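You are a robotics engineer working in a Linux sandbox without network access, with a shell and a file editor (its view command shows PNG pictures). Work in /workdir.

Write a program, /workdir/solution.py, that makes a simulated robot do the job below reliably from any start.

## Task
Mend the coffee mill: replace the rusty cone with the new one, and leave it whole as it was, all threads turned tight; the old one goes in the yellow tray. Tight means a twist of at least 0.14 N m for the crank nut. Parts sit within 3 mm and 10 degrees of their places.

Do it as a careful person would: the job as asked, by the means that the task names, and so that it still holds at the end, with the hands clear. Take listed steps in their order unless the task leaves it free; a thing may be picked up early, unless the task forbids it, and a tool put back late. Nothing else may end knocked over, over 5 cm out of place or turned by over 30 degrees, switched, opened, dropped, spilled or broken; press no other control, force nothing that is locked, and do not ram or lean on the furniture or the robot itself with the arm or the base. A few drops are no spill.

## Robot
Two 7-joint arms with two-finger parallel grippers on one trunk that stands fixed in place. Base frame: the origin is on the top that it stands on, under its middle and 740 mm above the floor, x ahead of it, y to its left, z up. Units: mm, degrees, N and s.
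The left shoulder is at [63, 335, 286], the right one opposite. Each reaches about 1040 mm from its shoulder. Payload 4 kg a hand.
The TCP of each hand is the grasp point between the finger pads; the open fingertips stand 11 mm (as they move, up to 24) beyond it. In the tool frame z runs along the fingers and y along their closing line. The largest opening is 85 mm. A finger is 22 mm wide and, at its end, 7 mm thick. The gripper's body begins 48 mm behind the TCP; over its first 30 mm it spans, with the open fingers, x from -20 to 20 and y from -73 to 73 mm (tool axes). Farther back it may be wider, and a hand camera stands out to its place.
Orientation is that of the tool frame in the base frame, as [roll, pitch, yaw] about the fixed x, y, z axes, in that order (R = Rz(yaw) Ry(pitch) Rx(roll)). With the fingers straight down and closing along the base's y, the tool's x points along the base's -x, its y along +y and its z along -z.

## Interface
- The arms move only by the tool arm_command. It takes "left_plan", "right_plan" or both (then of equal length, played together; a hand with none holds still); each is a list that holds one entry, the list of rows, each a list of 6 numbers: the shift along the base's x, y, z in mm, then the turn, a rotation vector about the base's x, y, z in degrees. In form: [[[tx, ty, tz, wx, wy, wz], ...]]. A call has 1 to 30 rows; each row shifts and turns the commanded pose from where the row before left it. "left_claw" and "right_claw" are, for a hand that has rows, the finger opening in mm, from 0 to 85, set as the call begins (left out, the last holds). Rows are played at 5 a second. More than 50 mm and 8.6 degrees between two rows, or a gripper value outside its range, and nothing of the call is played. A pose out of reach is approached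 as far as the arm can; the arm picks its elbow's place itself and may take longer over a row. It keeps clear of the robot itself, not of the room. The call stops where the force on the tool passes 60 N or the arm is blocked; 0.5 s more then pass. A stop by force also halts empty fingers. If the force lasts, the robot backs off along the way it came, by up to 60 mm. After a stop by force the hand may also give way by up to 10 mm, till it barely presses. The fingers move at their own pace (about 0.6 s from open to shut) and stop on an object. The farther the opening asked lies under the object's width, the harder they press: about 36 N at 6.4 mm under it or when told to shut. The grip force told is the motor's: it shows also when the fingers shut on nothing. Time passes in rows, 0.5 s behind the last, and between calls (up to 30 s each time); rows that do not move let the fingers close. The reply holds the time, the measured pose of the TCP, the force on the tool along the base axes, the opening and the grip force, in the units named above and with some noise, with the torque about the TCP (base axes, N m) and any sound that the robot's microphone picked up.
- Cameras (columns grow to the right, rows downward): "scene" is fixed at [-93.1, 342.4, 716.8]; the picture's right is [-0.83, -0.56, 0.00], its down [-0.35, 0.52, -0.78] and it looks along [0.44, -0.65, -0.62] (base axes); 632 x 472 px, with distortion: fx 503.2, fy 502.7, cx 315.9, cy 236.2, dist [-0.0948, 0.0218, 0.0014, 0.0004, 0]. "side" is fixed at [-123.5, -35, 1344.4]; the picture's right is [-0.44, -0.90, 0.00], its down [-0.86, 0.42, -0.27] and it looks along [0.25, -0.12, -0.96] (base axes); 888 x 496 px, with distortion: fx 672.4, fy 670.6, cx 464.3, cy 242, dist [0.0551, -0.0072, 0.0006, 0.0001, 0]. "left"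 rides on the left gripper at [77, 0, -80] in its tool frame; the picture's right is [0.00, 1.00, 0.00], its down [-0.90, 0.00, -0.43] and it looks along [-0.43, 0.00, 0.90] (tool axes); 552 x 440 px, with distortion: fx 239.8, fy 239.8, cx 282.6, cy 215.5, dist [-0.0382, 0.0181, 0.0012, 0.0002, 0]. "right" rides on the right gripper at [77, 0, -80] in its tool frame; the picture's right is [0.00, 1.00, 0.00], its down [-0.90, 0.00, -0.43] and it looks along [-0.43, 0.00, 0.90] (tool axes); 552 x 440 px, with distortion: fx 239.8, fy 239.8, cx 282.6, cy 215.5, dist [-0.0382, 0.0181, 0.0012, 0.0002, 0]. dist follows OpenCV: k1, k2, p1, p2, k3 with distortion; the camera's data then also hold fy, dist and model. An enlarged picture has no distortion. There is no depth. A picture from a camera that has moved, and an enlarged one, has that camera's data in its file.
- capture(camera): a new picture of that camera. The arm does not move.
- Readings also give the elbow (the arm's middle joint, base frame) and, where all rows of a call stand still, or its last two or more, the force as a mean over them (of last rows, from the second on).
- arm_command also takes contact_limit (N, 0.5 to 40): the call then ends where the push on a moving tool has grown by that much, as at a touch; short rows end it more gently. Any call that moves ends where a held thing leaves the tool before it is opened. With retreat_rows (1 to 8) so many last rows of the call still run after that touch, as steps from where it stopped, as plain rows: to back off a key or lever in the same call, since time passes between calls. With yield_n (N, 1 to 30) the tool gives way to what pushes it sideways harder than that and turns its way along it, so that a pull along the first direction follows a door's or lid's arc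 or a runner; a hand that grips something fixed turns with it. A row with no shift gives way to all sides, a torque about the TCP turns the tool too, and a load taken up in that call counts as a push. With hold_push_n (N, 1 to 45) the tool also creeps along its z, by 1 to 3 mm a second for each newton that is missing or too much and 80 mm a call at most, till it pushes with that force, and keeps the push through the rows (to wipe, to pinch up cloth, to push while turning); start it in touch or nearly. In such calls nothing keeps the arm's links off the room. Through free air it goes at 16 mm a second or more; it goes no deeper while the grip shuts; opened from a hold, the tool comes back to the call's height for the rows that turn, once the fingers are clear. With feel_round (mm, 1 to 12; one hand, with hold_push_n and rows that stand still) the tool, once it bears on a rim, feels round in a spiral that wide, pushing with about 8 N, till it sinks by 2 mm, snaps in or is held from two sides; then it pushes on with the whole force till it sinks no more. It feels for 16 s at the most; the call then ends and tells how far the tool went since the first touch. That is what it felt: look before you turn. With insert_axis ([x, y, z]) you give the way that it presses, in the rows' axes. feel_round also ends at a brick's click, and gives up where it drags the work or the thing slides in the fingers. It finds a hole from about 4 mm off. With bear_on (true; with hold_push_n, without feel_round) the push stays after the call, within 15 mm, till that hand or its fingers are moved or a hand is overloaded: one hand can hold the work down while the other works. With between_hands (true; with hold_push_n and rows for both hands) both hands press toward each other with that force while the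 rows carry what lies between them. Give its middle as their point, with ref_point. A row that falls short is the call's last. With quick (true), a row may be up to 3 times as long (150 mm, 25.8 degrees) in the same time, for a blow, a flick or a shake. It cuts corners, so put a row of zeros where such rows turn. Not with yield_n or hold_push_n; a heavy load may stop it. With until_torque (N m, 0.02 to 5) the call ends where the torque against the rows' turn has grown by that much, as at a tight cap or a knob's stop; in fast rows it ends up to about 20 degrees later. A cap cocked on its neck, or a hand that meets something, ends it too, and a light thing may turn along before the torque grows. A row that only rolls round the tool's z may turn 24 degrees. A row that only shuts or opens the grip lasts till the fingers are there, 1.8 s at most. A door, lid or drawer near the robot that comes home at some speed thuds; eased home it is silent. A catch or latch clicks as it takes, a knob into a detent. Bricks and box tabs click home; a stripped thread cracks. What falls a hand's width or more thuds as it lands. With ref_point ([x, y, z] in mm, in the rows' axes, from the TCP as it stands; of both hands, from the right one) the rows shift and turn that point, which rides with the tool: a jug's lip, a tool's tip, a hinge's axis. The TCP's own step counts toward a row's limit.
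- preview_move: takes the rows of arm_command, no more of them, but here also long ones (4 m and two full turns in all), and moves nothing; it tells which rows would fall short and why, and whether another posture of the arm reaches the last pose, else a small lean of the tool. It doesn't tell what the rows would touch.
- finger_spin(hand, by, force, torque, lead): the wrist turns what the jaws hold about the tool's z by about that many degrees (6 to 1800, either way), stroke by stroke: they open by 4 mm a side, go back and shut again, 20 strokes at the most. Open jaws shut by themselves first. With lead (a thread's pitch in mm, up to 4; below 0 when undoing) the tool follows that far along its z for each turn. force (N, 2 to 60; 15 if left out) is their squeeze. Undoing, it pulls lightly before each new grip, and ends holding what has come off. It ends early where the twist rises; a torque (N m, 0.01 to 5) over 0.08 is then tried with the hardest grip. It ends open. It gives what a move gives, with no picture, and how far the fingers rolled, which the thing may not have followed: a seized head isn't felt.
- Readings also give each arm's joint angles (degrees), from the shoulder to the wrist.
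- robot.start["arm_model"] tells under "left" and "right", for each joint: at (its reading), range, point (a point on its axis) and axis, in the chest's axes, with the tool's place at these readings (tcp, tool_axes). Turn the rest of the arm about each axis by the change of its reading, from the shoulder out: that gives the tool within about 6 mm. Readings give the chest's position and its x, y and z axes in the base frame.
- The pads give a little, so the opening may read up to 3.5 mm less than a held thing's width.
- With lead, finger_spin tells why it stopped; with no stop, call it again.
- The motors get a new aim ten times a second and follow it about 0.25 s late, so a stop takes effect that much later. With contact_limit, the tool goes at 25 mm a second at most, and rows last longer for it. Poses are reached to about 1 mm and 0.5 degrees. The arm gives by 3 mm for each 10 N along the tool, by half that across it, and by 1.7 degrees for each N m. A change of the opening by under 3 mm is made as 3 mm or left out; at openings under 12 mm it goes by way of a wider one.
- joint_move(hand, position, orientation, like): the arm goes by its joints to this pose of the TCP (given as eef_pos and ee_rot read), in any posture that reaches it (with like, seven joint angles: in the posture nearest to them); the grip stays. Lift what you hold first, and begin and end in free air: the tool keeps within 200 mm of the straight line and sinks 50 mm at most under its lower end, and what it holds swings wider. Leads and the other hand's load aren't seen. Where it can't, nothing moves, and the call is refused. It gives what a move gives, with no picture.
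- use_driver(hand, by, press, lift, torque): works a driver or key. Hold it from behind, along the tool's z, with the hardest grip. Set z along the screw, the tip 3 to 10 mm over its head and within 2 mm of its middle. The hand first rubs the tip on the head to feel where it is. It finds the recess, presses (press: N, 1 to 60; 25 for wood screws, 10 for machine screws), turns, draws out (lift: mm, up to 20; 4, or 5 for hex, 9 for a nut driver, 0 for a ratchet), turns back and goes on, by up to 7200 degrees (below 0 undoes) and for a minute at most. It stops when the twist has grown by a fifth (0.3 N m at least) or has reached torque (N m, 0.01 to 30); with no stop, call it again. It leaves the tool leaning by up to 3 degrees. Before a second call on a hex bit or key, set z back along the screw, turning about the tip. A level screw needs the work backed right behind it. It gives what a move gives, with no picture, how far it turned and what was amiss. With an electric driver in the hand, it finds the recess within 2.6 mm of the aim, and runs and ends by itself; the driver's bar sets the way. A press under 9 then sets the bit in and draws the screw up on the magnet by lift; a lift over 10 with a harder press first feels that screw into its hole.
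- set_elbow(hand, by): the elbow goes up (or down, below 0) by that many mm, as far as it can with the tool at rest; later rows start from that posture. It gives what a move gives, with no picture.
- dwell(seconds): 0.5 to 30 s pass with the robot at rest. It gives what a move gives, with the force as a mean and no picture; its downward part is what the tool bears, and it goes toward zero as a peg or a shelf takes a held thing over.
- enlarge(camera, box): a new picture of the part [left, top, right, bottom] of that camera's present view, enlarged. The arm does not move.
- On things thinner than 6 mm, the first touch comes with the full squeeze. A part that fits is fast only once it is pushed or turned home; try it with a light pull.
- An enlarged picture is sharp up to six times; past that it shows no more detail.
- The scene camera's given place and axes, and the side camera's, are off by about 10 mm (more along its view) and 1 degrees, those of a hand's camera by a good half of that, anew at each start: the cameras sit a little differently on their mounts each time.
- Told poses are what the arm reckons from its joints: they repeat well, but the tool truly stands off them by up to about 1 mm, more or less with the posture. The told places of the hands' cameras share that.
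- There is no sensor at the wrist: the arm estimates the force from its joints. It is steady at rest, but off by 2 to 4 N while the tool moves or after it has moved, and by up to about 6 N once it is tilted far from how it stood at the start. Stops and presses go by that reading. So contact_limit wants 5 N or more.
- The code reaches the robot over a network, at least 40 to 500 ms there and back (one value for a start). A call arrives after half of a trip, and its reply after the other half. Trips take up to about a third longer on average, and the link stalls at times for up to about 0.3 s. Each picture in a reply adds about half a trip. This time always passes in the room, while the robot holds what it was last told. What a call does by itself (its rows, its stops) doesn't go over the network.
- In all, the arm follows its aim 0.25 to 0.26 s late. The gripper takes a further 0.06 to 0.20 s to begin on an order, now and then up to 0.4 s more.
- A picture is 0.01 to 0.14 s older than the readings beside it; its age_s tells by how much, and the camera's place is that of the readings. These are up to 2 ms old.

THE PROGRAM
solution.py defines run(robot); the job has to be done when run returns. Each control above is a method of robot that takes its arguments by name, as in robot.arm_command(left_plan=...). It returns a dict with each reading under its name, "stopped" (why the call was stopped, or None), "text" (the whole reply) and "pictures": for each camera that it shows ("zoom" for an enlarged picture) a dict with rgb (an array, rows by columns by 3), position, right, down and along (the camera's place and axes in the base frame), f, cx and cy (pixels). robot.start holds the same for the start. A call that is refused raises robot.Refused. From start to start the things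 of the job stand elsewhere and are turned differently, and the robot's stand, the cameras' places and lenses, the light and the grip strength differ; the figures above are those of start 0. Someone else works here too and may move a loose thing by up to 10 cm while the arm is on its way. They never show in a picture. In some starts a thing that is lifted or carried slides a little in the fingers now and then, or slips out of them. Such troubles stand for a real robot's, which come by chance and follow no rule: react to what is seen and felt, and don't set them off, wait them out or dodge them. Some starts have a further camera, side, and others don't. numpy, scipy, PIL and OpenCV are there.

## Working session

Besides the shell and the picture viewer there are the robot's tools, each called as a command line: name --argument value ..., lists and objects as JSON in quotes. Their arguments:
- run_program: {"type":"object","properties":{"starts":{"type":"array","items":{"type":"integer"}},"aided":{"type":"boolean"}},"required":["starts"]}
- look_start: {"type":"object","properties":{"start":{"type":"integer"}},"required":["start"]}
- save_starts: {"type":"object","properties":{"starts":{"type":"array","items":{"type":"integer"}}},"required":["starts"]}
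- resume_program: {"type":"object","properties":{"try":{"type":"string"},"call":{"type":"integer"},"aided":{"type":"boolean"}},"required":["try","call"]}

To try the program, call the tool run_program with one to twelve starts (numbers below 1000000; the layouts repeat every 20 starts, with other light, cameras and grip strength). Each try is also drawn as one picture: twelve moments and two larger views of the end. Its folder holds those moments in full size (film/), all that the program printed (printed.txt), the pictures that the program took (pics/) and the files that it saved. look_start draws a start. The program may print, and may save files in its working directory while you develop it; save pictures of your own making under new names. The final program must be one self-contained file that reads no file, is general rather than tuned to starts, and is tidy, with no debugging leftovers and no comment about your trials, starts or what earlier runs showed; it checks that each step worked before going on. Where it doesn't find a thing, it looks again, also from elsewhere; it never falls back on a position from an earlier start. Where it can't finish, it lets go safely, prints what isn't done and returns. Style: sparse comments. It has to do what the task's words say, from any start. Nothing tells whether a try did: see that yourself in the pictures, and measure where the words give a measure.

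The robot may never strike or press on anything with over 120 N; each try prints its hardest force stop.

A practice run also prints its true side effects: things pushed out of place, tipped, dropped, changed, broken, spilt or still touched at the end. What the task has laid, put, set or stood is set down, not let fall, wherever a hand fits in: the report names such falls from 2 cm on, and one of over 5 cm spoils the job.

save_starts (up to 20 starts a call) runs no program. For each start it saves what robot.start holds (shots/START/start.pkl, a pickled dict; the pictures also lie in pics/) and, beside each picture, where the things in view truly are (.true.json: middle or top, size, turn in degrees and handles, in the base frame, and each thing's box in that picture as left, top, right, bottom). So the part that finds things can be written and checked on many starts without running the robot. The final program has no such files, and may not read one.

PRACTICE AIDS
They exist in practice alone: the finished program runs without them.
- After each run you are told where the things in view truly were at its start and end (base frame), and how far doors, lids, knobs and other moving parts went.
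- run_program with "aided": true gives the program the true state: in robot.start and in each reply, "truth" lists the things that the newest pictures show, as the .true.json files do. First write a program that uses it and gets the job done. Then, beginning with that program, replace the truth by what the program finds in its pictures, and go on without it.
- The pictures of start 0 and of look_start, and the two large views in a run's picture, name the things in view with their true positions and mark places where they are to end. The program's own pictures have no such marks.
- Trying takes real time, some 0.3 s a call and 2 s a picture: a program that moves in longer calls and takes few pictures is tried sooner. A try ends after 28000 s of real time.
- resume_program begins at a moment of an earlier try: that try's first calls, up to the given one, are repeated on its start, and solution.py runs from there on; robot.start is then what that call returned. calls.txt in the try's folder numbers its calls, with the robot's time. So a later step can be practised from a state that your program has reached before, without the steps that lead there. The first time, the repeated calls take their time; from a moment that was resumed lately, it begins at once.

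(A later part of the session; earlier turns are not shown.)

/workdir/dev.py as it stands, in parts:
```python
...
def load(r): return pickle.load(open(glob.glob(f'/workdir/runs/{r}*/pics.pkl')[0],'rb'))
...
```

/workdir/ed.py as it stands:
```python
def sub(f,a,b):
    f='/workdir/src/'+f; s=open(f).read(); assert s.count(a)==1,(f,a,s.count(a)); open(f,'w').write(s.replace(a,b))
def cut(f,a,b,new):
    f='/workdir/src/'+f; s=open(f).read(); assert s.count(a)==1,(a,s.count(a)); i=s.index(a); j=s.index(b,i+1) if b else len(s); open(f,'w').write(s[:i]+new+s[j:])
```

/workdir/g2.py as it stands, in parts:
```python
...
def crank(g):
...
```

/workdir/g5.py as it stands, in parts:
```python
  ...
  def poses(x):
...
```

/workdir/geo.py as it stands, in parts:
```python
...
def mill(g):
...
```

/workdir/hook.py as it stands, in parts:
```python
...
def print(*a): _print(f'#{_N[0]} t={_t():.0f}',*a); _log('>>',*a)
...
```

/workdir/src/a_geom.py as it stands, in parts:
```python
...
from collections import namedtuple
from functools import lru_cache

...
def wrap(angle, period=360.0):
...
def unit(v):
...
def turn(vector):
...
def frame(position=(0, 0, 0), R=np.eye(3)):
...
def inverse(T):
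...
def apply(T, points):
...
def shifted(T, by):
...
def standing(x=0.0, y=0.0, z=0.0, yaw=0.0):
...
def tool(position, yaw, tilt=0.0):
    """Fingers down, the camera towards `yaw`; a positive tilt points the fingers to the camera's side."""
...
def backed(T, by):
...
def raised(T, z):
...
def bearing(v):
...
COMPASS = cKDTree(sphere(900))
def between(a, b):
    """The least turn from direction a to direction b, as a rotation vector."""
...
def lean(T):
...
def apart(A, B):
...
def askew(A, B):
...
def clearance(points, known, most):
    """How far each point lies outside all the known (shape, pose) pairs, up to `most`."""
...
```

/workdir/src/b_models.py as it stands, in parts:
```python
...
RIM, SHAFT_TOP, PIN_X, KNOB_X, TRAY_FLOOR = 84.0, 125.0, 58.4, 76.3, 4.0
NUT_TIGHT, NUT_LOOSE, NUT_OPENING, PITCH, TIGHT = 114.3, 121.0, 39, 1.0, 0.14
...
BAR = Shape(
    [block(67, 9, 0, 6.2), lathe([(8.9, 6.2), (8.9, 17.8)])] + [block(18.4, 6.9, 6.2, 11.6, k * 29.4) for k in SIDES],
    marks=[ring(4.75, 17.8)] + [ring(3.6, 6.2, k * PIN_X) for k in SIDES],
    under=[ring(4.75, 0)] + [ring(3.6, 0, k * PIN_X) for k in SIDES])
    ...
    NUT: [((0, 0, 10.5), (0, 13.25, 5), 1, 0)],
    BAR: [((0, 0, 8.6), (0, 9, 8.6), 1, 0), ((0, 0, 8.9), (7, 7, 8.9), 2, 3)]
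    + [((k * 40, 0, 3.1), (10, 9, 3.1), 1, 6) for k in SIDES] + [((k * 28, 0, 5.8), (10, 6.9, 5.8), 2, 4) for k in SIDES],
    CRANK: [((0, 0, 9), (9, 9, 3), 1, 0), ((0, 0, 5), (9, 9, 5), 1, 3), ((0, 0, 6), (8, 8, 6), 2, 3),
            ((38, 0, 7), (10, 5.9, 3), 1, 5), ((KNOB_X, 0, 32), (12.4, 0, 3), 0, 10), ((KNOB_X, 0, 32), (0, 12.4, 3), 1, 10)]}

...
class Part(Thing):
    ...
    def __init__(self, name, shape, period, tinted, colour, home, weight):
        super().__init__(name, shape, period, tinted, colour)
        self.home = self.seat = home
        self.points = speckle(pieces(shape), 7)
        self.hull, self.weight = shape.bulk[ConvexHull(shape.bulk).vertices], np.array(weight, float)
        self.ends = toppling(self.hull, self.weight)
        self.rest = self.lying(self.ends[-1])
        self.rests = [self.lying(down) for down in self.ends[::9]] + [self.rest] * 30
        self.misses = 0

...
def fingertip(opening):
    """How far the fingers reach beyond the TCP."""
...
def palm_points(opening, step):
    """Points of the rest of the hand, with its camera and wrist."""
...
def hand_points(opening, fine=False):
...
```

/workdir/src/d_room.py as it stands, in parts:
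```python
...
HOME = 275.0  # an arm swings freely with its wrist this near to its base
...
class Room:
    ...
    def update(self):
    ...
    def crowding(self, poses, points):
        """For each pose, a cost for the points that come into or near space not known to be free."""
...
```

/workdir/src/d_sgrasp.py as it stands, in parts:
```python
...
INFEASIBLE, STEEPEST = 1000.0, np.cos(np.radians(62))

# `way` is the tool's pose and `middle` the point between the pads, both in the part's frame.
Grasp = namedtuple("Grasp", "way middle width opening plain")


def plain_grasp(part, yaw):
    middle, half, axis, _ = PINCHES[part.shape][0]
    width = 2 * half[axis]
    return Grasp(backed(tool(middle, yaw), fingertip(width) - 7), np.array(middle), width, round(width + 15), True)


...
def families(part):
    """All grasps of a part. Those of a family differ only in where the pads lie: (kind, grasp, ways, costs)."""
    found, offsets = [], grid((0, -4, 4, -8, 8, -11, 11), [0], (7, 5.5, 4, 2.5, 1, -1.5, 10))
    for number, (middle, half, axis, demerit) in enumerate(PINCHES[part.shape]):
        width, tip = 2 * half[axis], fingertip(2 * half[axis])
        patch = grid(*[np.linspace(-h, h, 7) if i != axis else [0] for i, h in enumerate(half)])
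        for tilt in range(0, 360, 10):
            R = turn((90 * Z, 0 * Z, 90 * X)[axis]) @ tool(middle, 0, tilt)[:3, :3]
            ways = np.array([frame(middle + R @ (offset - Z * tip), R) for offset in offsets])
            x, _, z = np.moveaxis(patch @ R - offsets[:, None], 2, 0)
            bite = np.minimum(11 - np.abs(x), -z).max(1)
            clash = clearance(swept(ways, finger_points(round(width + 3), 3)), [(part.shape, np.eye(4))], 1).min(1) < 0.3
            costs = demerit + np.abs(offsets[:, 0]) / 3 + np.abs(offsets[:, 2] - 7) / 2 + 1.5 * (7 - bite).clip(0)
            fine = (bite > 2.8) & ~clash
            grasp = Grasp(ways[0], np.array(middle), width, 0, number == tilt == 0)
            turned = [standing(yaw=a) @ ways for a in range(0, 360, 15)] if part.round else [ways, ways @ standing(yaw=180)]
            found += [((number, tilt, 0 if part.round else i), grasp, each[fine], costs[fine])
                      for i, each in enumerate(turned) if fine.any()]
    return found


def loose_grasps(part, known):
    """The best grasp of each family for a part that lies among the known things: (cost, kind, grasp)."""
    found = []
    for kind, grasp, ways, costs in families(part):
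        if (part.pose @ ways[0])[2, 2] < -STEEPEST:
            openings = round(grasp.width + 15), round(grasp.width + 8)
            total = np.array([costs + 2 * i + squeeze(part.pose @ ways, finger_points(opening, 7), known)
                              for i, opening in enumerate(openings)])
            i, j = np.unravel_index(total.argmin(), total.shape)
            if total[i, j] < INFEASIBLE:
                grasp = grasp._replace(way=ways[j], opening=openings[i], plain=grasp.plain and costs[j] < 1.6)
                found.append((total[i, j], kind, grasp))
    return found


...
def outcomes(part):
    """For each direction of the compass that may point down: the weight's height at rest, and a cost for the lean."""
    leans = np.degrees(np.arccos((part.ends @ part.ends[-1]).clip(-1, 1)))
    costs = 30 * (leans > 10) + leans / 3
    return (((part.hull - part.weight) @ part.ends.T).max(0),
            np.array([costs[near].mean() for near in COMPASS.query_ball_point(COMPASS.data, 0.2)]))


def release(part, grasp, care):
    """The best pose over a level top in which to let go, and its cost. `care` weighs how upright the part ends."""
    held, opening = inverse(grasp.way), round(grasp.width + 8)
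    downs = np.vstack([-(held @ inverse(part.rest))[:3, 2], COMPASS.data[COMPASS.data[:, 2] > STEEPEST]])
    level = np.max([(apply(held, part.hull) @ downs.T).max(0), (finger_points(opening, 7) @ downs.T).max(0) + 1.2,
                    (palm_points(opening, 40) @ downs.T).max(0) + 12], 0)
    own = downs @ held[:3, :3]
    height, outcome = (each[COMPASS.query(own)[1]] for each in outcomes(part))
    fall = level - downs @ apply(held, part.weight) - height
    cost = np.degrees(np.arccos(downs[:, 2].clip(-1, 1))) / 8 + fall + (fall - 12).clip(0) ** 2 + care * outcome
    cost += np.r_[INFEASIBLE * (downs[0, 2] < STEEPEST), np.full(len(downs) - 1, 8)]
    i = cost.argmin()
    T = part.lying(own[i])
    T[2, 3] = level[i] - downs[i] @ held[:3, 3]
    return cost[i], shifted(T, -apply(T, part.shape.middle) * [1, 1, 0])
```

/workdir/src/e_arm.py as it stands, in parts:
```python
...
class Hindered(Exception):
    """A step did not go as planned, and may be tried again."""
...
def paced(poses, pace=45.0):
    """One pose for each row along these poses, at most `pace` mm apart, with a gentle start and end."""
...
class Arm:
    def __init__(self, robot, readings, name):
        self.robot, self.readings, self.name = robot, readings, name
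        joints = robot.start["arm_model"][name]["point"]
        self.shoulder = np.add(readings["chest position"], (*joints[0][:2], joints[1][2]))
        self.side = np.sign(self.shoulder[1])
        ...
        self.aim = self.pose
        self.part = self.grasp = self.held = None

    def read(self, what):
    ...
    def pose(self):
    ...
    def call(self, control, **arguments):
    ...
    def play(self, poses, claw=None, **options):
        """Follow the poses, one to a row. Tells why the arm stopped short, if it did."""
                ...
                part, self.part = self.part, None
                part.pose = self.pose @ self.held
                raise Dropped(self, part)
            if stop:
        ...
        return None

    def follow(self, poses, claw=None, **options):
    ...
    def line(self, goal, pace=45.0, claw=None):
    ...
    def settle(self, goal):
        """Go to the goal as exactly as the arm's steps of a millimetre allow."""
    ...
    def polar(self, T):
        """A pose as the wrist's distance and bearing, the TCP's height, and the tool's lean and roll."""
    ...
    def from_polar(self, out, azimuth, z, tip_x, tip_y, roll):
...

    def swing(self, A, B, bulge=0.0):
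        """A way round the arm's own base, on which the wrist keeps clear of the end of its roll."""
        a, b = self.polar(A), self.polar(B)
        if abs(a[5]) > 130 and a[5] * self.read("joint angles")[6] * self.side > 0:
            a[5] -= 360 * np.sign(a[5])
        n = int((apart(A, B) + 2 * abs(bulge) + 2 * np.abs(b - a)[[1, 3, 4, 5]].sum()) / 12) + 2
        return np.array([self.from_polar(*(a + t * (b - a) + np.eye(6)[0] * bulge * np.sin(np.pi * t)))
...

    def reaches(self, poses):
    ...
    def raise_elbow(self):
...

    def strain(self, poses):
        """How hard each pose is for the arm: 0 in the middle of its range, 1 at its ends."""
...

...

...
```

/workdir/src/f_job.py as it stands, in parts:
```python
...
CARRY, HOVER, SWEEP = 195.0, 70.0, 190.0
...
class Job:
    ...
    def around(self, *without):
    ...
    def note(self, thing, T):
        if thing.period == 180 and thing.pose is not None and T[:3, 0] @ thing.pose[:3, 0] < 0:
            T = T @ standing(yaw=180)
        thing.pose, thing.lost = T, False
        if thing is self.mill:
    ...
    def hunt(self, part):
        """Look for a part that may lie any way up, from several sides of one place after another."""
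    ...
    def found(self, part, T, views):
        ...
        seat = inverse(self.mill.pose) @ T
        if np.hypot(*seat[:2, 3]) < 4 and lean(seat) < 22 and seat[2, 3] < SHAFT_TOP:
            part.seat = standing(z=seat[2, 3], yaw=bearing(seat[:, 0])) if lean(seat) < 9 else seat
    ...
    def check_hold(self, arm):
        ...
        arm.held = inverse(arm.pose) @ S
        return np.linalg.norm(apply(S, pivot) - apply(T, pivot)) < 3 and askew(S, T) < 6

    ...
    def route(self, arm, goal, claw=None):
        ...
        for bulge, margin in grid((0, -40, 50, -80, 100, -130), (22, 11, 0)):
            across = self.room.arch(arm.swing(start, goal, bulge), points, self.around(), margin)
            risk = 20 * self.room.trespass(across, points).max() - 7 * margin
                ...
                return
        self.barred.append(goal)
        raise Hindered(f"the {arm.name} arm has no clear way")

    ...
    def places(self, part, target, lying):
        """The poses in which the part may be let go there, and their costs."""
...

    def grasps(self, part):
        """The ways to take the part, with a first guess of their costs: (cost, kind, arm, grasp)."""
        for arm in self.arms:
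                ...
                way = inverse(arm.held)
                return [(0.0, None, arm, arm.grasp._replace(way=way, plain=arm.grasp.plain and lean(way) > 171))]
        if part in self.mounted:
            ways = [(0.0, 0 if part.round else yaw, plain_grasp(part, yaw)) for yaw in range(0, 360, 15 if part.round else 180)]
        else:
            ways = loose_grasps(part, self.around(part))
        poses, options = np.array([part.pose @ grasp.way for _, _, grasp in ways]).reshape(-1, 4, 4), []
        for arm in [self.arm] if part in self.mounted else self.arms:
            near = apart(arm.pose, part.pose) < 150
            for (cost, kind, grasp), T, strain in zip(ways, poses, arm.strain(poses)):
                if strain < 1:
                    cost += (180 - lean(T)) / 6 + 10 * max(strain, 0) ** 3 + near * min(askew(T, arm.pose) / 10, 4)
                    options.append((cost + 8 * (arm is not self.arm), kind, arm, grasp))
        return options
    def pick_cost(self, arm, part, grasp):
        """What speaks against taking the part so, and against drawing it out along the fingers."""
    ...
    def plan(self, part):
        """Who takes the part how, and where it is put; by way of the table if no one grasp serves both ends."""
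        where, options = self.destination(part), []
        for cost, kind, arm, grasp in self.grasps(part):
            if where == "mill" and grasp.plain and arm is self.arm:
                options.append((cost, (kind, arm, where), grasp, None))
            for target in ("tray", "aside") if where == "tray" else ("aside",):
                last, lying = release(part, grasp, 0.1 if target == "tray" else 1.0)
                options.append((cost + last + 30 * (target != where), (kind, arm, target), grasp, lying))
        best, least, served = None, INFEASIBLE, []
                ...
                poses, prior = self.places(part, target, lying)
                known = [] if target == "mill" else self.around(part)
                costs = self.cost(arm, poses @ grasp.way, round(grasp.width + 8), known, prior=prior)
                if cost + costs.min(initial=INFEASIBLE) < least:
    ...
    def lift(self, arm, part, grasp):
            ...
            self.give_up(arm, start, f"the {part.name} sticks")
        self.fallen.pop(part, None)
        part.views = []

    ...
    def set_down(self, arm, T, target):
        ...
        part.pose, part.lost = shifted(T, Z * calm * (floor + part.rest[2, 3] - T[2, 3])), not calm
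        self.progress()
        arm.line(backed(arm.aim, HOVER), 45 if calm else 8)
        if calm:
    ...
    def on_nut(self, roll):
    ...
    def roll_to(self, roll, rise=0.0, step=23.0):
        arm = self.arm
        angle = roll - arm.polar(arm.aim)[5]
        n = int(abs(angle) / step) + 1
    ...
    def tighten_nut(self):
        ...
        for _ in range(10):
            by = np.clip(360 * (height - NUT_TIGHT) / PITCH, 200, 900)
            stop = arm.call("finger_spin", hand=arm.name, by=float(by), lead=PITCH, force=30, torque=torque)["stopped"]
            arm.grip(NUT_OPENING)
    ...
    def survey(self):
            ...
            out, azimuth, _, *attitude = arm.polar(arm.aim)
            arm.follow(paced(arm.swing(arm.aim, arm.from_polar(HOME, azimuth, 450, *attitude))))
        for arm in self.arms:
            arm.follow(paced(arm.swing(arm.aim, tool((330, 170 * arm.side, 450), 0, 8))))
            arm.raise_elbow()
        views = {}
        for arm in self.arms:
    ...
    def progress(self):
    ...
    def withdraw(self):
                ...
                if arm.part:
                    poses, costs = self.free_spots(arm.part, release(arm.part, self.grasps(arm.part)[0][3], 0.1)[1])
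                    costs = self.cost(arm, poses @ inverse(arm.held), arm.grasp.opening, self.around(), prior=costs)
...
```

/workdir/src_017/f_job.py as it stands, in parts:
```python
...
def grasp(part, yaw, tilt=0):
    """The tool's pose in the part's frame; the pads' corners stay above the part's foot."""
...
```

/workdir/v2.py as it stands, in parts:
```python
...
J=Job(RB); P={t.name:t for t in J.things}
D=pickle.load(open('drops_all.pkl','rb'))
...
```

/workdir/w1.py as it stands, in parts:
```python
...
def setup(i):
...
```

View /workdir/runs/019_start8/film.png

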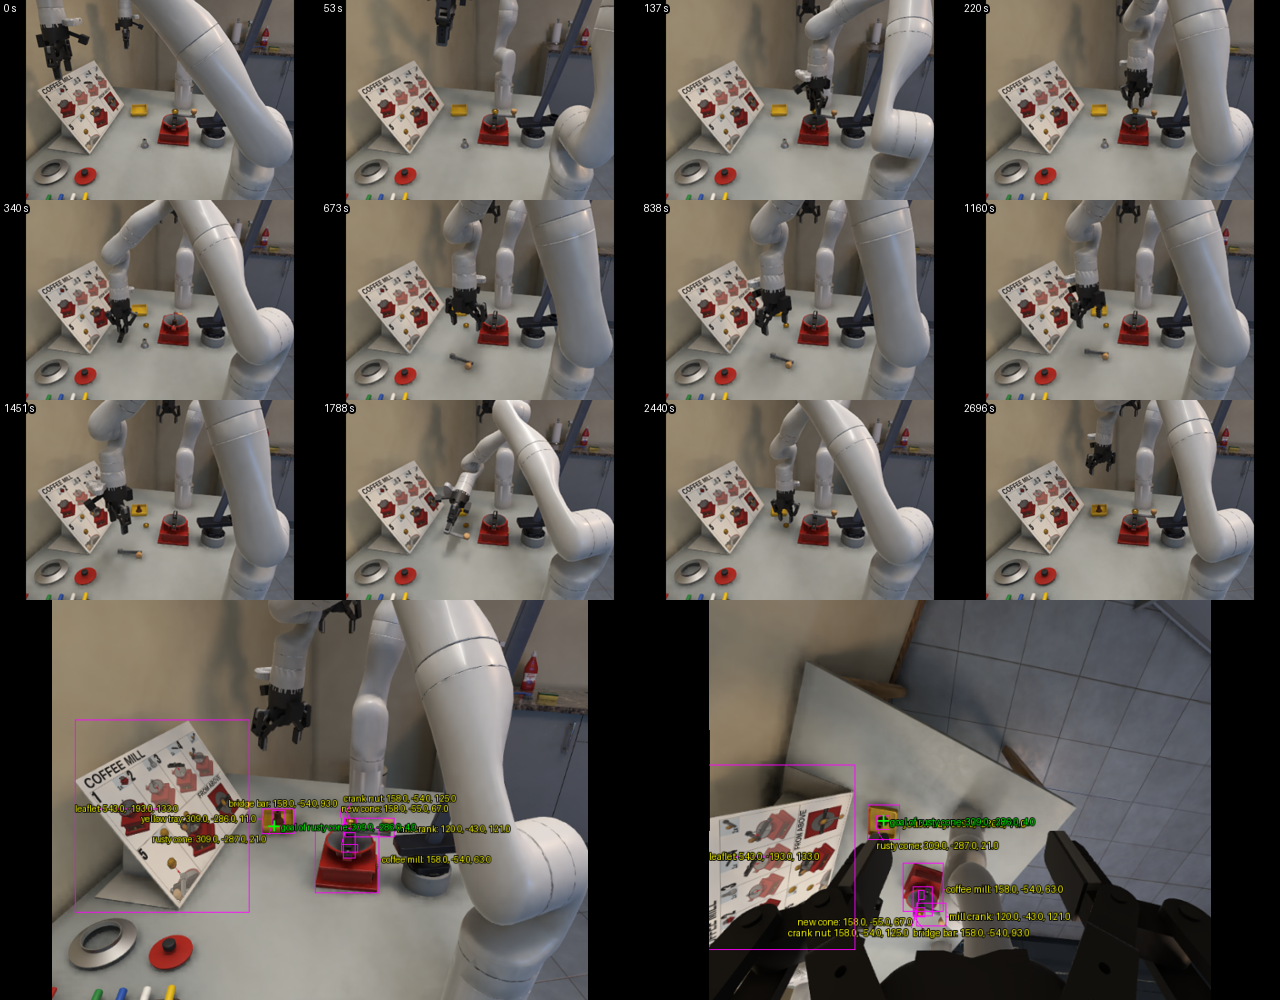

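```bash
cd /workdir; cp -r src src_019; python - <<'E'
from ed import *
# unwrapped roll
sub('e_arm.py','''    def swing(self, A, B, bulge=0.0):
        """A way round the arm's own base, on which the wrist keeps clear of the end of its roll."""
        a, b = self.polar(A), self.polar(B)
        if abs(a[5]) > 130 and a[5] * self.read("joint angles")[6] * self.side > 0:
            a[5] -= 360 * np.sign(a[5])
        n = int((apart(A, B)''','''    def stance(self):
        """The present pose in polar form, with the roll counted the way that the wrist has really turned."""
        here = self.polar(self.aim)
        if abs(here[5]) > 130 and here[5] * self.read("joint angles")[6] * self.side > 0:
            here[5] -= 360 * np.sign(here[5])
        return here

    def swing(self, goal, bulge=0.0):
        """A way round the arm's own base, on which the wrist keeps clear of the end of its roll."""
        a, b = self.stance(), self.polar(goal)
        n = int((apart(self.aim, goal)''')
sub('f_job.py','arm.swing(start, goal, bulge)','arm.swing(goal, bulge)')
sub('f_job.py','arm.swing(arm.aim, arm.from_polar(HOME, azimuth, 450, *attitude))','arm.swing(arm.from_polar(HOME, azimuth, 450, *attitude))')
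sub('f_job.py','''            arm.follow(paced(arm.swing(arm.aim, tool((330, 170 * arm.side, 450), 0, 8))))
            arm.raise_elbow()
''','''            arm.follow(paced(arm.swing(tool((330, 170 * arm.side, 450), 0, 8))))
            arm.raise_elbow()
            arm.easy = [arm.read(what).tolist() for what in ("eef_pos", "ee_rot", "joint angles")]
''')
sub('f_job.py','angle = roll - arm.polar(arm.aim)[5]','angle = roll - arm.stance()[5]')
sub('e_arm.py','''        self.part = self.grasp = self.held = None
''','''        self.part = self.grasp = self.held = self.easy = None
''')
sub('e_arm.py','''    def strain(self, poses):''','''    def unwind(self):
        """Rise, and go back by the joints to a posture in which the arm moves freely."""
        self.play(paced([self.aim, backed(self.aim, 40), raised(backed(self.aim, 40), 400)]))
        if self.pose[2, 3] > 320:
            position, orientation, joints = self.easy
            with suppress(self.robot.Refused):
                self.call("joint_move", hand=self.name, position=position, orientation=orientation, like=joints)

    def strain(self, poses):''')
sub('a_geom.py','from functools import','from contextlib import suppress\nfrom functools import')
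sub('f_job.py','''        self.barred.append(goal)
        raise Hindered(f"the {arm.name} arm has no clear way")''','''        if not arm.reaches(paced(arm.swing(arm.from_polar(HOME, 0, 450, 0, 0, 0)))):
            arm.unwind()
        self.barred.append(goal)
        raise Hindered(f"the {arm.name} arm has no clear way")''')
sub('f_job.py','''            by = np.clip(360 * (height - NUT_TIGHT) / PITCH, 200, 900)
''','''            self.roll_to(90)
            arm.settle(self.on_nut(90))
            by = np.clip(360 * (height - NUT_TIGHT) / PITCH, 200, 900)
''')
# bar hub pinch along x; inclined releases
sub('b_models.py','''    BAR: [((0, 0, 8.6), (0, 9, 8.6), 1, 0), ((0, 0, 8.9), (7, 7, 8.9), 2, 3)]''','''    BAR: [((0, 0, 8.6), (0, 9, 8.6), 1, 0), ((0, 0, 14.7), (8.9, 0, 3.1), 0, 3), ((0, 0, 8.9), (7, 7, 8.9), 2, 3)]''')
sub('b_models.py','''((KNOB_X, 0, 32), (12.4, 0, 3), 0, 10), ((KNOB_X, 0, 32), (0, 12.4, 3), 1, 10)]}''','''((KNOB_X, 0, 32), (12.4, 0, 3), 0, 4), ((KNOB_X, 0, 32), (0, 12.4, 3), 1, 10)]}''')
sub('d_sgrasp.py','''    cost += np.r_[INFEASIBLE''','''    cost += 50 * care * downs[:, 1] ** 2
    cost += np.r_[INFEASIBLE''')
sub('f_job.py','''        arm.line(backed(arm.aim, HOVER), 45 if calm else 8)''','''        if abs(arm.aim[2, 1]) > 0.55:
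            arm.line(shifted(arm.aim, -20 * unit(arm.aim[:3, 2] * [1, 1, 0])), 4)
        arm.line(backed(arm.aim, HOVER), 45 if calm else 8)''')
# follow-up cost
sub('f_job.py','''    def grasps(self, part):''','''    def sequel(self, part, poses):
        """For a part let go in each of these poses, what speaks against taking it up again from the side of its top."""
        R = poses[0, :3, :3]
        top = turn(between(R @ part.ends[COMPASS.query(-R[2])[1]], -Z)) @ R[:, 2]
        yaw, tilt = (bearing(R[:, 0]), 0) if top[2] > 0.95 else (bearing(-top), 42)
        again = poses @ inverse(poses[0]) @ backed(tool(apply(poses[0], plain_grasp(part, 0).middle), yaw, tilt), 25)
        return np.min([10 * self.arm.strain(T).clip(0) ** 4 + self.room.crowding(T, palm_points(40, 40))
                       for T in (again, again @ standing(yaw=180))], 0).clip(max=30)

    def grasps(self, part):''')
sub('f_job.py','''                known = [] if target == "mill" else self.around(part)
''','''                if target == "aside" and len(poses) and not grasp.plain:
                    prior = prior + self.sequel(part, poses)
                known = [] if target == "mill" else self.around(part)
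''')
sub('f_job.py','''        if np.hypot(*seat[:2, 3]) < 4 and lean(seat) < 22''','''        if np.hypot(*apply(seat, 8 * Z)[:2]) < 6 and lean(seat) < 25''')
sub('f_job.py','''        if thing.period == 180 and thing.pose is not None and T[:3, 0] @ thing.pose[:3, 0] < 0:
            T = T @ standing(yaw=180)
''','''        if thing.period == 180 and thing.pose is not None:
            spin = bearing((inverse(T) @ thing.pose)[:, 0])
            T = T @ standing(yaw=spin - wrap(spin, 90 if thing is self.mill else 180))
''')
sub('f_job.py','''< 3 and askew(S, T) < 6''','''< 3 and askew(S, T) < 9''')
sub('e_arm.py','''                part.pose = self.pose @ self.held
''','''                part.pose = standing(*(self.pose @ self.held)[:2, 3])
''')
E
./mk.sh; sed -n 1,12p dev.py; (time python w1.py 0 6 7 9 13 16 17 20 21 26 27) 2>&1 | cut -c1-420
```

```text
2013 solution.py
import pickle, numpy as np, cv2, json, glob, sys, time, os
for f in sorted(glob.glob('/workdir/src/*.py')): exec(compile(open(f).read(),f,'exec'))
from pk import sheet, lab
def toolpose(p):
    s=p['state'];h=p['hand']; return frame(s[h+'_eef_pos'],Rotation.from_euler('xyz',s[h+'_ee_rot'],degrees=True).as_matrix())
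def told(p):
    U,_,V=np.linalg.svd(np.c_[p['right'],p['down'],p['along']]); return frame(p['position'],U@V)
def load(r): return pickle.load(open(glob.glob(f'/workdir/runs/{r}*/pics.pkl')[0],'rb'))
def draw(view,items,up=1,screens=()):
    im=cv2.resize(view.rgb,None,fx=up,fy=up,interpolation=cv2.INTER_CUBIC) if up!=1 else view.rgb.copy()
    for k,(shape,T) in enumerate(items):
        _,px,_=view.edges(shape,T,[i for j,i in enumerate(items) if j!=k]+list(screens),spacing=4/up)
0 k nut 180  l* mid[0, 0, 10] at[0, -7] w26+16 gap4.1 t11>11 aside l159>161 z0 7s | l* mid[0, 0, 10] at[4, -7] w26+16 gap10.0 t31>28 aside l103>90 z0 5s | r mid[0, 0, 10] at[0, -6] w26+16 gap10.0 t22>44 aside l26>0 z-0 5s
6 e bar 15  r* mid[0, 0, 14] at[4, -1] w18+15 gap10.0 t2>20 aside l0>0 z-0 3s
7 k nut 128  off rank | off  bar | r* mid[0, 0, 10] at[-8, -4] w26+8 gap1.8 t6>18 aside l103>90 z-0 6s | r* mid[0, 0, 10] at[4, -7] w26+16 gap10.0 t31>22 aside l98>90 z0 3s | r* mid[0, 0, 10] at[0, -7] w26+16 gap10.0 t30>22 aside l98>90 z0 4s
9 crank 9  l* mid[76, 0, 32] at[0, -7] w25+15 gap10.0 t13>10 aside l3>3 z-0 3s
13 k nut 90  off  nut | off rank | off  bar | off cone | BEYOND
16 crank 77  r* mid[0, 0, 6] at[0, -4] w12+15 gap10.0 t12>57 aside l40>3 z0 1s
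17 e bar 180  r* mid[40, 0, 3] at[-4, -7] w18+15 gap9.3 t0>0 aside l180>180 z-0 1s | r* mid[0, 0, 8] at[0, -7] w18+15 gap10.0 t0>0 aside l180>180 z0 1s | r* mid[0, 0, 8] at[0, -7] w18+15 gap10.0 t0>0 aside l180>180 z0 1s | r* mid[0, 0, 8] at[0, -7] w18+15 gap10.0 t0>0 aside l180>180 z0 1s | r* mid[0, 0, 8] at[0, -7] w18+15 gap10.0 t0>0 aside l180>180 z0 1s
20 crank 77  r* mid[0, 0, 6] at[11, -7] w12+15 gap1.1 t25>18 aside l92>77 z0 2s | l mid[76, 0, 32] at[0, -7] w25+15 gap10.0 t27>50 aside l3>3 z-0 3s
21 k nut 180  l* mid[0, 0, 10] at[0, -6] w26+16 gap3.8 t9>11 aside l159>161 z0 7s | l* mid[0, 0, 10] at[4, -4] w26+16 gap10.0 t33>28 aside l103>90 z-0 5s | l* mid[0, 0, 10] at[4, -7] w26+16 gap10.0 t14>41 aside l59>38 z-0 4s | l* mid[0, 0, 10] at[0, -6] w26+16 gap10.0 t28>10 aside l0>0 z0 3s
26 crank 163  l* mid[76, 0, 32] at[0, -7] w25+15 gap10.0 t3>0 aside l160>160 z0 3s | l* mid[0, 0, 9] at[0, -1] w18+15 gap10.0 t20>22 aside l162>160 z0 3s | l* mid[0, 0, 9] at[0, -1] w18+15 gap10.0 t20>22 aside l162>160 z0 1s | l* mid[0, 0, 9] at[0, -1] w18+15 gap10.0 t20>22 aside l162>160 z0 1s | l* mid[0, 0, 9] at[0, -1] w18+15 gap10.0 t20>22 aside l162>160 z0 1s
27 e bar 180  l* mid[40, 0, 3] at[0, -7] w18+15 gap10.0 t10>8 aside l177>180 z0 2s | l* mid[0, 0, 8] at[0, -5] w18+15 gap10.0 t10>8 aside l177>180 z0 2s | l* mid[0, 0, 8] at[0, -5] w18+15 gap10.0 t10>8 aside l177>180 z0 2s | l* mid[0, 0, 8] at[0, -5] w18+15 gap10.0 t10>8 aside l177>180 z0 2s | l* mid[0, 0, 8] at[0, -5] w18+15 gap10.0 t10>8 aside l177>180 z0 2s

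real	1m42.323s
user	1m52.133s
sys	0m2.648s
```

```bash
cd /workdir; python - <<'E'
from ed import *
sub('d_sgrasp.py','costs = 30 * (leans > 10) + leans / 3','costs = 50 * (leans > 10) + leans / 1.5')
E
cat > w2.py <<'E'
from w1 import *
def dump(p,n=14):
    opts=[]
    for cost,kind,arm,grasp in J.grasps(p):
        last,lying=release(p,grasp,1.0); opts.append((cost+last,cost,last,kind,arm,grasp,lying))
    opts.sort(key=lambda o:o[0])
    for tot,cost,last,kind,arm,grasp,lying in opts[:n]:
        pc=J.pick_cost(arm,p,grasp); poses,prior=J.places(p,'aside',lying); sq=J.sequel(p,poses)
        c=J.cost(arm,poses@grasp.way,round(grasp.width+8),J.around(p),prior=prior+sq); i=c.argmin()
        print(f'{tot:.0f} g{cost:.0f} rel{last:.0f} pick{pc:.0f} put{c.min():.0f}(pr{prior[i]:.0f} sq{sq[i]:.0f})',kind,arm.name[0],f't{180-lean(p.pose@grasp.way):.0f}>{180-lean(lying@grasp.way):.0f} l{lean(lying):.0f}', 'strain',arm.strain((p.pose@grasp.way)[None]).round(2))
if __name__=='__main__':
    for i in map(int,sys.argv[1:]):
        p=setup(i); print(i,p.name,p.pose[:3,3].round(),J.mill.pose[:3,3].round()); dump(p)
E
python w2.py 16 22 17
```

```text
16 crank [259. 199.   8.] [260.  16.  -0.]
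65 g8 rel57 pick3 put16(pr9 sq1) (2, 0, 1) r t12>57 l40 strain [0.55]
72 g10 rel62 pick10 put14(pr9 sq2) (2, 10, 1) r t14>60 l33 strain [0.69]
74 g14 rel60 pick1000 put15(pr9 sq4) (2, 20, 1) r t21>58 l32 strain [0.83]
77 g20 rel57 pick1000 put14(pr9 sq2) (2, 30, 1) r t30>53 l37 strain [0.97]
78 g21 rel57 pick1000 put25(pr8 sq2) (2, 30, 1) l t30>53 l37 strain [0.59]
78 g16 rel63 pick10 put18(pr8 sq1) (2, 0, 0) r t12>60 l39 strain [0.97]
80 g22 rel58 pick1000 put28(pr10 sq1) (2, 40, 1) l t40>56 l35 strain [0.41]
81 g23 rel58 pick1000 put50(pr10 sq1) (2, 50, 1) l t49>60 l34 strain [0.36]
83 g23 rel60 pick1000 put22(pr8 sq1) (2, 20, 1) l t21>58 l32 strain [0.87]
86 g25 rel61 pick1000 put25(pr10 sq0) (2, 60, 1) l t59>60 l34 strain [0.33]
102 g10 rel92 pick4 put16(pr9 sq2) (2, 350, 1) r t16>57 l40 strain [0.6]
103 g15 rel89 pick9 put14(pr8 sq2) (2, 350, 0) r t16>55 l40 strain [0.88]
108 g14 rel94 pick14 put1000(pr54 sq30) (2, 340, 0) r t25>60 l39 strain [0.76]
128 g14 rel114 pick28 put21(pr5 sq4) (2, 340, 1) r t25>19 l84 strain [0.72]
22 crank [ 237. -210.   33.] [217. -30.  -0.]
33 g25 rel8 pick1009 put554(pr27 sq30) (4, 300, 1) r t28>60 l3 strain [0.41]
34 g28 rel6 pick1010 put66(pr24 sq3) (4, 310, 1) r t36>50 l3 strain [0.23]
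36 g31 rel5 pick1034 put27(pr7 sq3) (4, 320, 1) r t44>40 l3 strain [0.2]
37 g33 rel4 pick1000 put25(pr6 sq3) (4, 330, 1) r t53>30 l3 strain [0.18]
42 g24 rel18 pick1045 put1000(pr61 sq30) (4, 280, 0) l t19>56 l24 strain [0.98]
45 g27 rel18 pick1011 put80(pr12 sq3) (4, 290, 1) r t22>53 l17 strain [0.7]
50 g32 rel18 pick1019 put1000(pr61 sq30) (4, 280, 0) r t19>56 l24 strain [0.97]
50 g32 rel19 pick1049 put298(pr19 sq30) (4, 280, 1) r t19>59 l21 strain [0.97]
56 g20 rel36 pick13 put1000(pr61 sq30) (4, 270, 0) l t21>61 l29 strain [0.65]
69 g9 rel60 pick3 put19(pr11 sq5) (2, 160, 0) l t9>54 l38 strain [0.52]
70 g13 rel57 pick4 put22(pr11 sq6) (2, 180, 0) l t21>57 l38 strain [0.59]
71 g12 rel59 pick9 put18(pr10 sq3) (2, 150, 0) l t14>56 l34 strain [0.7]
72 g10 rel62 pick2 put21(pr11 sq4) (2, 170, 0) l t13>57 l38 strain [0.44]
73 g17 rel56 pick1011 put18(pr10 sq3) (2, 140, 0) l t22>53 l38 strain [0.88]
17 bridge bar [353. 121.  17.] [259.  16.  -1.]
156 g7 rel149 pick2559 put28(pr15 sq3) (4, 180, 0) r t0>40 l140 strain [0.42]
156 g0 rel156 pick1003 put16(pr10 sq3) (0, 180, 0) r t0>40 l140 strain [0.35]
159 g10 rel149 pick1000 put36(pr24 sq5) (4, 190, 0) r t10>42 l140 strain [0.6]
161 g8 rel153 pick14 put22(pr12 sq2) (3, 180, 0) r t0>41 l139 strain [0.44]
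162 g6 rel155 pick1000 put28(pr13 sq3) (0, 190, 0) r t10>42 l140 strain [0.72]
162 g4 rel158 pick2147 put157(pr12 sq1) (0, 170, 0) r t10>43 l138 strain [0.49]
163 g9 rel154 pick661 put65(pr12 sq1) (3, 170, 0) r t10>43 l138 strain [0.33]
164 g8 rel155 pick4155 put21(pr12 sq3) (0, 160, 0) r t20>41 l138 strain [0.71]
165 g12 rel154 pick1718 put118(pr7 sq0) (3, 160, 0) r t20>45 l139 strain [0.54]
166 g10 rel155 pick4567 put24(pr19 sq2) (4, 170, 0) r t10>44 l135 strain [0.65]
167 g16 rel151 pick7122 put24(pr19 sq1) (4, 160, 0) r t20>41 l138 strain [0.87]
169 g19 rel149 pick2571 put34(pr14 sq5) (4, 180, 0) l t0>40 l140 strain [0.81]
169 g14 rel155 pick4158 put33(pr13 sq0) (0, 160, 0) l t20>41 l138 strain [0.48]
169 g18 rel151 pick7120 put27(pr11 sq1) (4, 160, 0) l t20>41 l138 strain [0.39]
```

```bash
cd /workdir; python - <<'E'
from ed import *
sub('d_sgrasp.py','cost += 50 * care * downs[:, 1] ** 2','cost += 32 * care * (2 * downs[:, 1]).clip(-1, 1) ** 2')
sub('d_sgrasp.py','''# `way` is the tool's pose and `middle` the point between the pads, both in the part's frame.
Grasp = namedtuple("Grasp", "way middle width opening plain")''','''# `way` is the tool's pose and `middle` the point between the pads, both in the part's frame.
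# `kind` is the number of the pinch, the tilt about its closing line, and the side that the camera is on.
Grasp = namedtuple("Grasp", "kind way middle width opening plain")''')
sub('d_sgrasp.py','''    width = 2 * half[axis]
    return Grasp(backed(tool(middle, yaw), fingertip(width) - 7), np.array(middle), width, round(width + 15), True)''','''    width, kind = 2 * half[axis], (0, 0, 0 if part.round else yaw)
    return Grasp(kind, backed(tool(middle, yaw), fingertip(width) - 7), np.array(middle), width, round(width + 15), True)''')
sub('d_sgrasp.py','''where the pads lie: (kind, grasp, ways, costs)."""''','''where the pads lie: (grasp, ways, costs)."""''')
sub('d_sgrasp.py','''            grasp = Grasp(ways[0], np.array(middle), width, 0, number == tilt == 0)
''','')
sub('d_sgrasp.py','''            found += [((number, tilt, 0 if part.round else i), grasp, each[fine], costs[fine])
                      for i, each in enumerate(turned) if fine.any()]''','''            for side, each in enumerate(turned if fine.any() else []):
                kind = number, tilt, 0 if part.round else side
                found.append((Grasp(kind, None, np.array(middle), width, 0, number == tilt == 0), each[fine], costs[fine]))''')
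sub('d_sgrasp.py','''among the known things: (cost, kind, grasp)."""''','''among the known things, with its cost."""''')
sub('d_sgrasp.py','for kind, grasp, ways, costs in families(part):','for grasp, ways, costs in families(part):')
sub('d_sgrasp.py','''                found.append((total[i, j], kind, grasp))''','''                again = sum(10 + 10 * (kind[1] == grasp.kind[1]) for kind, leaning in part.tried
                            if kind[0] == grasp.kind[0] and abs(leaning - lean(part.pose)) < 15)
                found.append((total[i, j] + again, grasp))''')
sub('b_models.py','        self.misses = 0','        self.misses, self.tried = 0, []')
sub('f_job.py','costs: (cost, kind, arm, grasp)."""','costs: (cost, arm, grasp)."""')
sub('f_job.py','return [(0.0, None, arm, arm.grasp._replace','return [(0.0, arm, arm.grasp._replace')
sub('f_job.py','ways = [(0.0, 0 if part.round else yaw, plain_grasp(part, yaw)) for yaw','ways = [(0.0, plain_grasp(part, yaw)) for yaw')
sub('f_job.py','for _, _, grasp in ways]','for _, grasp in ways]')
sub('f_job.py','for (cost, kind, grasp), T, strain in zip','for (cost, grasp), T, strain in zip')
sub('f_job.py','(arm is not self.arm), kind, arm, grasp))','(arm is not self.arm), arm, grasp))')
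sub('f_job.py','for cost, kind, arm, grasp in self.grasps(part):','for cost, arm, grasp in self.grasps(part):')
sub('f_job.py','(cost, (kind, arm, where), grasp, None)','(cost, (grasp.kind, arm, where), grasp, None)')
sub('f_job.py','(kind, arm, target), grasp, lying))','(grasp.kind, arm, target), grasp, lying))')
sub('f_job.py','self.grasps(arm.part)[0][3]','self.grasps(arm.part)[0][2]')
sub('f_job.py','''        self.fallen.pop(part, None)
        part.views = []''','''        if not grasp.plain:
            part.tried.append((grasp.kind, lean(part.pose)))
        self.fallen.pop(part, None)
        part.views = []''')
sub('f_job.py','''        self.progress()
        if abs(arm.aim[2, 1]) > 0.55:''','''        self.progress()
        if abs(arm.aim[2, 1]) > 0.55:''')
E
cat > w1.py <<'E'
from v4 import *
res=pickle.load(open('hunt_res.pkl','rb'))
def setup(i):
    d=D[i]; e=d['views'][0]; p=P[d['part']]
    J.room=hunt(d).room; J.room.update()
    for n,T in e['world'].items(): P[n].pose=T if T is not None else standing(2000,0,0); P[n].views=[]
    for n,T in d['seats'].items(): P[n].seat=T
    J.crank.home=J.crank.seat; J.mounted=[P[n] for n in e['mounted'] if P[n] is not p]; J.fallen={p:np.inf}; J.barred=[]; p.tried=[]
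    J.arm=min(J.arms,key=lambda arm: abs(np.linalg.norm((J.mill.pose[:3,3]-arm.shoulder)[:2])-470))
    J.found(p,res[i],[1]); return p
def dump(p,n=14):
    opts=[]
    for cost,arm,grasp in J.grasps(p):
        last,lying=release(p,grasp,1.0); opts.append((cost+last,cost,last,grasp.kind,arm,grasp,lying))
    opts.sort(key=lambda o:o[0])
    for tot,cost,last,kind,arm,grasp,lying in opts[:n]:
        pc=J.pick_cost(arm,p,grasp); poses,prior=J.places(p,'aside',lying); sq=J.sequel(p,poses)
        c=J.cost(arm,poses@grasp.way,round(grasp.width+8),J.around(p),prior=prior+sq); i=c.argmin()
        print(f'    {tot:.0f} g{cost:.0f} rel{last:.0f} pick{pc:.0f} put{c.min():.0f}(pr{prior[i]:.0f} sq{sq[i]:.0f})',kind,arm.name[0],f't{180-lean(p.pose@grasp.way):.0f}>{180-lean(lying@grasp.way):.0f} l{lean(lying):.0f}', 'strain',arm.strain((p.pose@grasp.way)[None]).round(2))
def show(p):
    t0=time.time()
    try: r=J.plan(p)
    except Beyond: return 'BEYOND',None
    g=r.grasp; end=p.ends[COMPASS.query(-r.pose[2,:3])[1]]
    gap=clearance(apply(p.pose@g.way,hand_points(g.opening,True)),J.around(p),10).min()
    return f"{r.arm.name[0]}{'*' if r.arm is J.arm else ''} p{g.kind[0]} at{(apply(inverse(g.way),g.middle)-Z*23).round()[[0,2]].astype(int).tolist()} +{g.opening-g.width:.0f} gap{gap:.0f} t{180-lean(p.pose@g.way):.0f}>{180-lean(r.pose@g.way):.0f} {r.target[0]} l{lean(r.pose):.0f}>{np.degrees(np.arccos(-end[2])):.0f} z{apply(r.pose,p.hull)[:,2].min():.0f} {time.time()-t0:.0f}s",(r,end)
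if __name__=='__main__':
  for i in (range(len(D)) if sys.argv[1]=='all' else [int(a.rstrip('d')) for a in sys.argv[1:]]):
    p=setup(i); out=[]
    for k in range(7):
        if f'{i}d' in sys.argv: print('  state',p.pose[:3,3].round(),round(lean(p.pose)),round(bearing(p.pose[:,2]))); dump(p,8)
        s,r=show(p); out.append(s)
        if r is None:
            if not J.mounted: break
            top=J.mounted.pop(); top.pose=standing(2000,0,0); out[-1]='off '+top.name[-4:]; continue
        r,end=r
        if r.target!='aside' or end[2]<-0.99: break
        if p in J.mounted: J.mounted.remove(p)
        p.tried.append((r.grasp.kind,lean(p.pose)))
        T=frame(r.pose[:3,3],turn(between(r.pose[:3,:3]@end,-Z))@r.pose[:3,:3]); T[2,3]-=apply(T,p.hull)[:,2].min(); p.pose=T
    print(i,p.name[-5:],D[i]['truth']['tilt'],'M' if p in J.mounted else '',' | '.join(out),flush=True)
E
(python w1.py 0 6 7 9 13 16 17 > o1.txt 2>&1 & python w1.py 20 21 26 27 19 25 > o2.txt 2>&1; wait); cat o1.txt o2.txt | cut -c1-420
```

```text
0 k nut 180  l* p0 at[0, -7] +16 gap4 t11>11 a l159>161 z0 8s | l* p0 at[4, -6] +16 gap10 t23>33 a l107>90 z0 5s | off rank | off  bar | off cone | BEYOND
6 e bar 15  r* p1 at[4, -1] +15 gap10 t2>20 a l0>0 z-0 4s
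7 k nut 128  off rank | off  bar | r* p0 at[-8, -4] +8 gap2 t5>29 a l101>90 z0 10s | l p0 at[4, -7] +8 gap10 t41>29 a l101>90 z0 4s | l p0 at[0, -7] +16 gap10 t30>22 a l98>90 z0 5s | l p0 at[4, -6] +8 gap10 t20>47 a l53>39 z0 6s | r* p0 at[0, -6] +16 gap9 t29>10 a l0>0 z0 3s
9 crank 9  l* p4 at[0, -7] +15 gap10 t13>10 a l3>3 z-0 3s
13 k nut 90  l p0 at[8, -7] +16 gap2 t23>47 a l23>0 z-0 9s
16 crank 77  r* p2 at[0, -4] +15 gap10 t12>60 a l33>3 z3 1s
17 e bar 180  l p3 at[4, -7] +15 gap3 t0>44 a l136>90 z2 1s | r* p1 at[11, -4] +15 gap10 t10>37 a l43>0 z0 1s
20 crank 77  l p2 at[8, -5] +15 gap4 t17>60 a l34>3 z1 2s
21 k nut 180  l* p0 at[0, -6] +16 gap4 t9>11 a l159>161 z0 8s | l* p0 at[4, -4] +16 gap10 t33>28 a l103>90 z-0 4s | l* p0 at[4, -7] +16 gap10 t14>47 a l53>38 z0 4s | l* p0 at[0, -6] +16 gap10 t38>0 a l0>0 z0 3s
26 crank 163  l* p1 at[0, -4] +8 gap6 t3>36 a l141>77 z-0 4s | l* p4 at[0, -7] +15 gap10 t4>56 a l24>3 z0 1s
27 e bar 180  l* p4 at[0, -7] +15 gap9 t1>43 a l137>90 z0 5s | r p2 at[0, -5] +15 gap10 t20>45 a l49>0 z5 3s
19 k nut 123  off rank | off  bar | l p0 at[11, -7] +8 gap3 t43>59 a l21>0 z11 6s
25 k nut 113  off rank | off  bar | l* p0 at[8, -7] +8 gap1 t15>61 a l41>39 z11 6s | l* p0 at[0, -4] +16 gap10 t14>40 a l0>0 z-0 3s
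```

```bash
cd /workdir; (python w1.py 0d > o1.txt 2>&1 & python w1.py 21d > o2.txt 2>&1; wait); cat o1.txt | cut -c1-200 | head -30; cat o2.txt | cut -c1-200 | sed -n 10,30p
```

```text
  state [ 282. -128.   20.] 178 -57
    114 g15 rel98 pick1754 put1000(pr46 sq30) (0, 120, 0) l t60>59 l61 strain [0.7]
    117 g18 rel98 pick3936 put1000(pr45 sq30) (0, 120, 0) l t59>59 l61 strain [0.76]
    120 g22 rel98 pick1766 put1000(pr46 sq30) (0, 120, 0) r t60>59 l61 strain [0.58]
    121 g23 rel98 pick3941 put1000(pr45 sq30) (0, 120, 0) r t59>59 l61 strain [0.48]
    122 g19 rel103 pick1000 put1000(pr45 sq30) (0, 120, 0) l t59>59 l61 strain [0.88]
    123 g23 rel99 pick1546 put1000(pr43 sq30) (0, 120, 0) r t61>59 l61 strain [0.36]
    124 g21 rel103 pick1528 put1000(pr45 sq10) (0, 120, 0) r t61>59 l61 strain [0.46]
    125 g17 rel108 pick1000 put1000(pr48 sq30) (0, 120, 0) l t60>59 l61 strain [0.65]
  state [183.  -7.  20.] 161 -9
    91 g14 rel76 pick2449 put1000(pr46 sq30) (0, 100, 0) l t61>62 l39 strain [0.54]
    100 g23 rel76 pick2454 put1000(pr46 sq30) (0, 100, 0) r t61>62 l39 strain [0.62]
    100 g14 rel86 pick1480 put1000(pr46 sq30) (0, 100, 0) l t61>62 l39 strain [0.49]
    106 g10 rel95 pick1609 put1000(pr46 sq30) (0, 110, 0) l t51>59 l51 strain [0.34]
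    106 g11 rel95 pick1081 put1000(pr45 sq30) (0, 110, 0) l t51>59 l51 strain [0.47]
    108 g8 rel99 pick56 put1000(pr46 sq30) (0, 120, 0) l t41>59 l61 strain [0.31]
    108 g22 rel86 pick1488 put1000(pr46 sq30) (0, 100, 0) r t61>62 l39 strain [0.48]
    112 g13 rel99 pick2061 put1000(pr46 sq30) (0, 110, 0) l t53>59 l51 strain [0.5]
  state [ 332. -203.   13.] 90 -5
    22 g17 rel5 pick11748 put253(pr19 sq30) (0, 40, 0) r t50>40 l0 strain [0.3]
    23 g4 rel18 pick2218 put1000(pr46 sq14) (0, 80, 0) l t10>59 l21 strain [0.64]
    23 g15 rel8 pick8603 put1000(pr45 sq15) (0, 50, 0) r t40>50 l0 strain [0.16]
    23 g13 rel10 pick6264 put1000(pr45 sq15) (0, 60, 0) r t30>60 l0 strain [0.14]
    23 g13 rel10 pick1011 put1000(pr45 sq15) (0, 60, 0) l t30>60 l0 strain [0.93]
    24 g8 rel16 pick4168 put1000(pr46 sq14) (0, 70, 0) l t20>44 l26 strain [0.78]
    26 g2 rel24 pick1013 put1000(pr46 sq13) (0, 90, 0) l t2>62 l30 strain [0.5]
    28 g21 rel6 pick12541 put48(pr14 sq18) (0, 30, 0) r t60>30 l0 strain [0.57]
  state [ 332. -203.   13.] 90 -5
    22 g17 rel5 pick11748 put253(pr19 sq30) (0, 40, 0) r t50>40 l0 strain [0.3]
    23 g4 rel18 pick2218 put1000(pr46 sq14) (0, 80, 0) l t10>59 l21 strain [0.64]
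  state [355. -14.  20.] 161 -133
    93 g17 rel76 pick1493 put1000(pr47 sq30) (0, 100, 0) l t61>62 l39 strain [0.72]
    101 g15 rel86 pick1541 put1000(pr47 sq30) (0, 100, 0) l t61>62 l39 strain [0.57]
    107 g11 rel95 pick1082 put1000(pr46 sq30) (0, 110, 0) l t51>59 l51 strain [0.53]
    109 g13 rel96 pick1079 put1000(pr46 sq30) (0, 110, 0) l t51>59 l51 strain [0.7]
    110 g11 rel99 pick1003 put1000(pr46 sq30) (0, 120, 0) l t41>59 l61 strain [0.66]
    112 g9 rel103 pick1001 put1000(pr46 sq30) (0, 120, 0) l t41>59 l61 strain [0.48]
    113 g14 rel99 pick1074 put1000(pr47 sq30) (0, 110, 0) l t53>59 l51 strain [0.66]
    114 g11 rel103 pick5 put1000(pr47 sq30) (0, 120, 0) l t43>59 l61 strain [0.54]
  state [ 107. -186.   13.] 90 -23
    18 g9 rel9 pick13 put1000(pr46 sq14) (0, 60, 0) l t30>60 l0 strain [0.68]
    20 g13 rel7 pick1014 put1000(pr46 sq14) (0, 50, 0) l t40>50 l0 strain [0.81]
    21 g7 rel14 pick3 put1000(pr46 sq14) (0, 60, 0) l t31>60 l0 strain [0.44]
    21 g5 rel16 pick2 put1000(pr47 sq14) (0, 70, 0) l t22>44 l26 strain [0.38]
    21 g3 rel18 pick45 put1000(pr47 sq14) (0, 80, 0) l t11>59 l21 strain [0.44]
    22 g5 rel17 pick29 put1000(pr47 sq14) (0, 70, 0) l t21>50 l20 strain [0.55]
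    24 g12 rel11 pick1054 put1000(pr46 sq14) (0, 50, 0) l t41>50 l0 strain [0.6]
    24 g17 rel8 pick1615 put1000(pr46 sq14) (0, 40, 0) l t51>40 l0 strain [0.77]
  state [355. 242.   4.] 38 80
    9 g7 rel3 pick11 put12(pr5 sq1) (0, 20, 0) l t21>20 l0 strain [0.56]
    9 g7 rel3 pick5 put12(pr5 sq2) (0, 20, 0) l t19>20 l0 strain [0.72]
```

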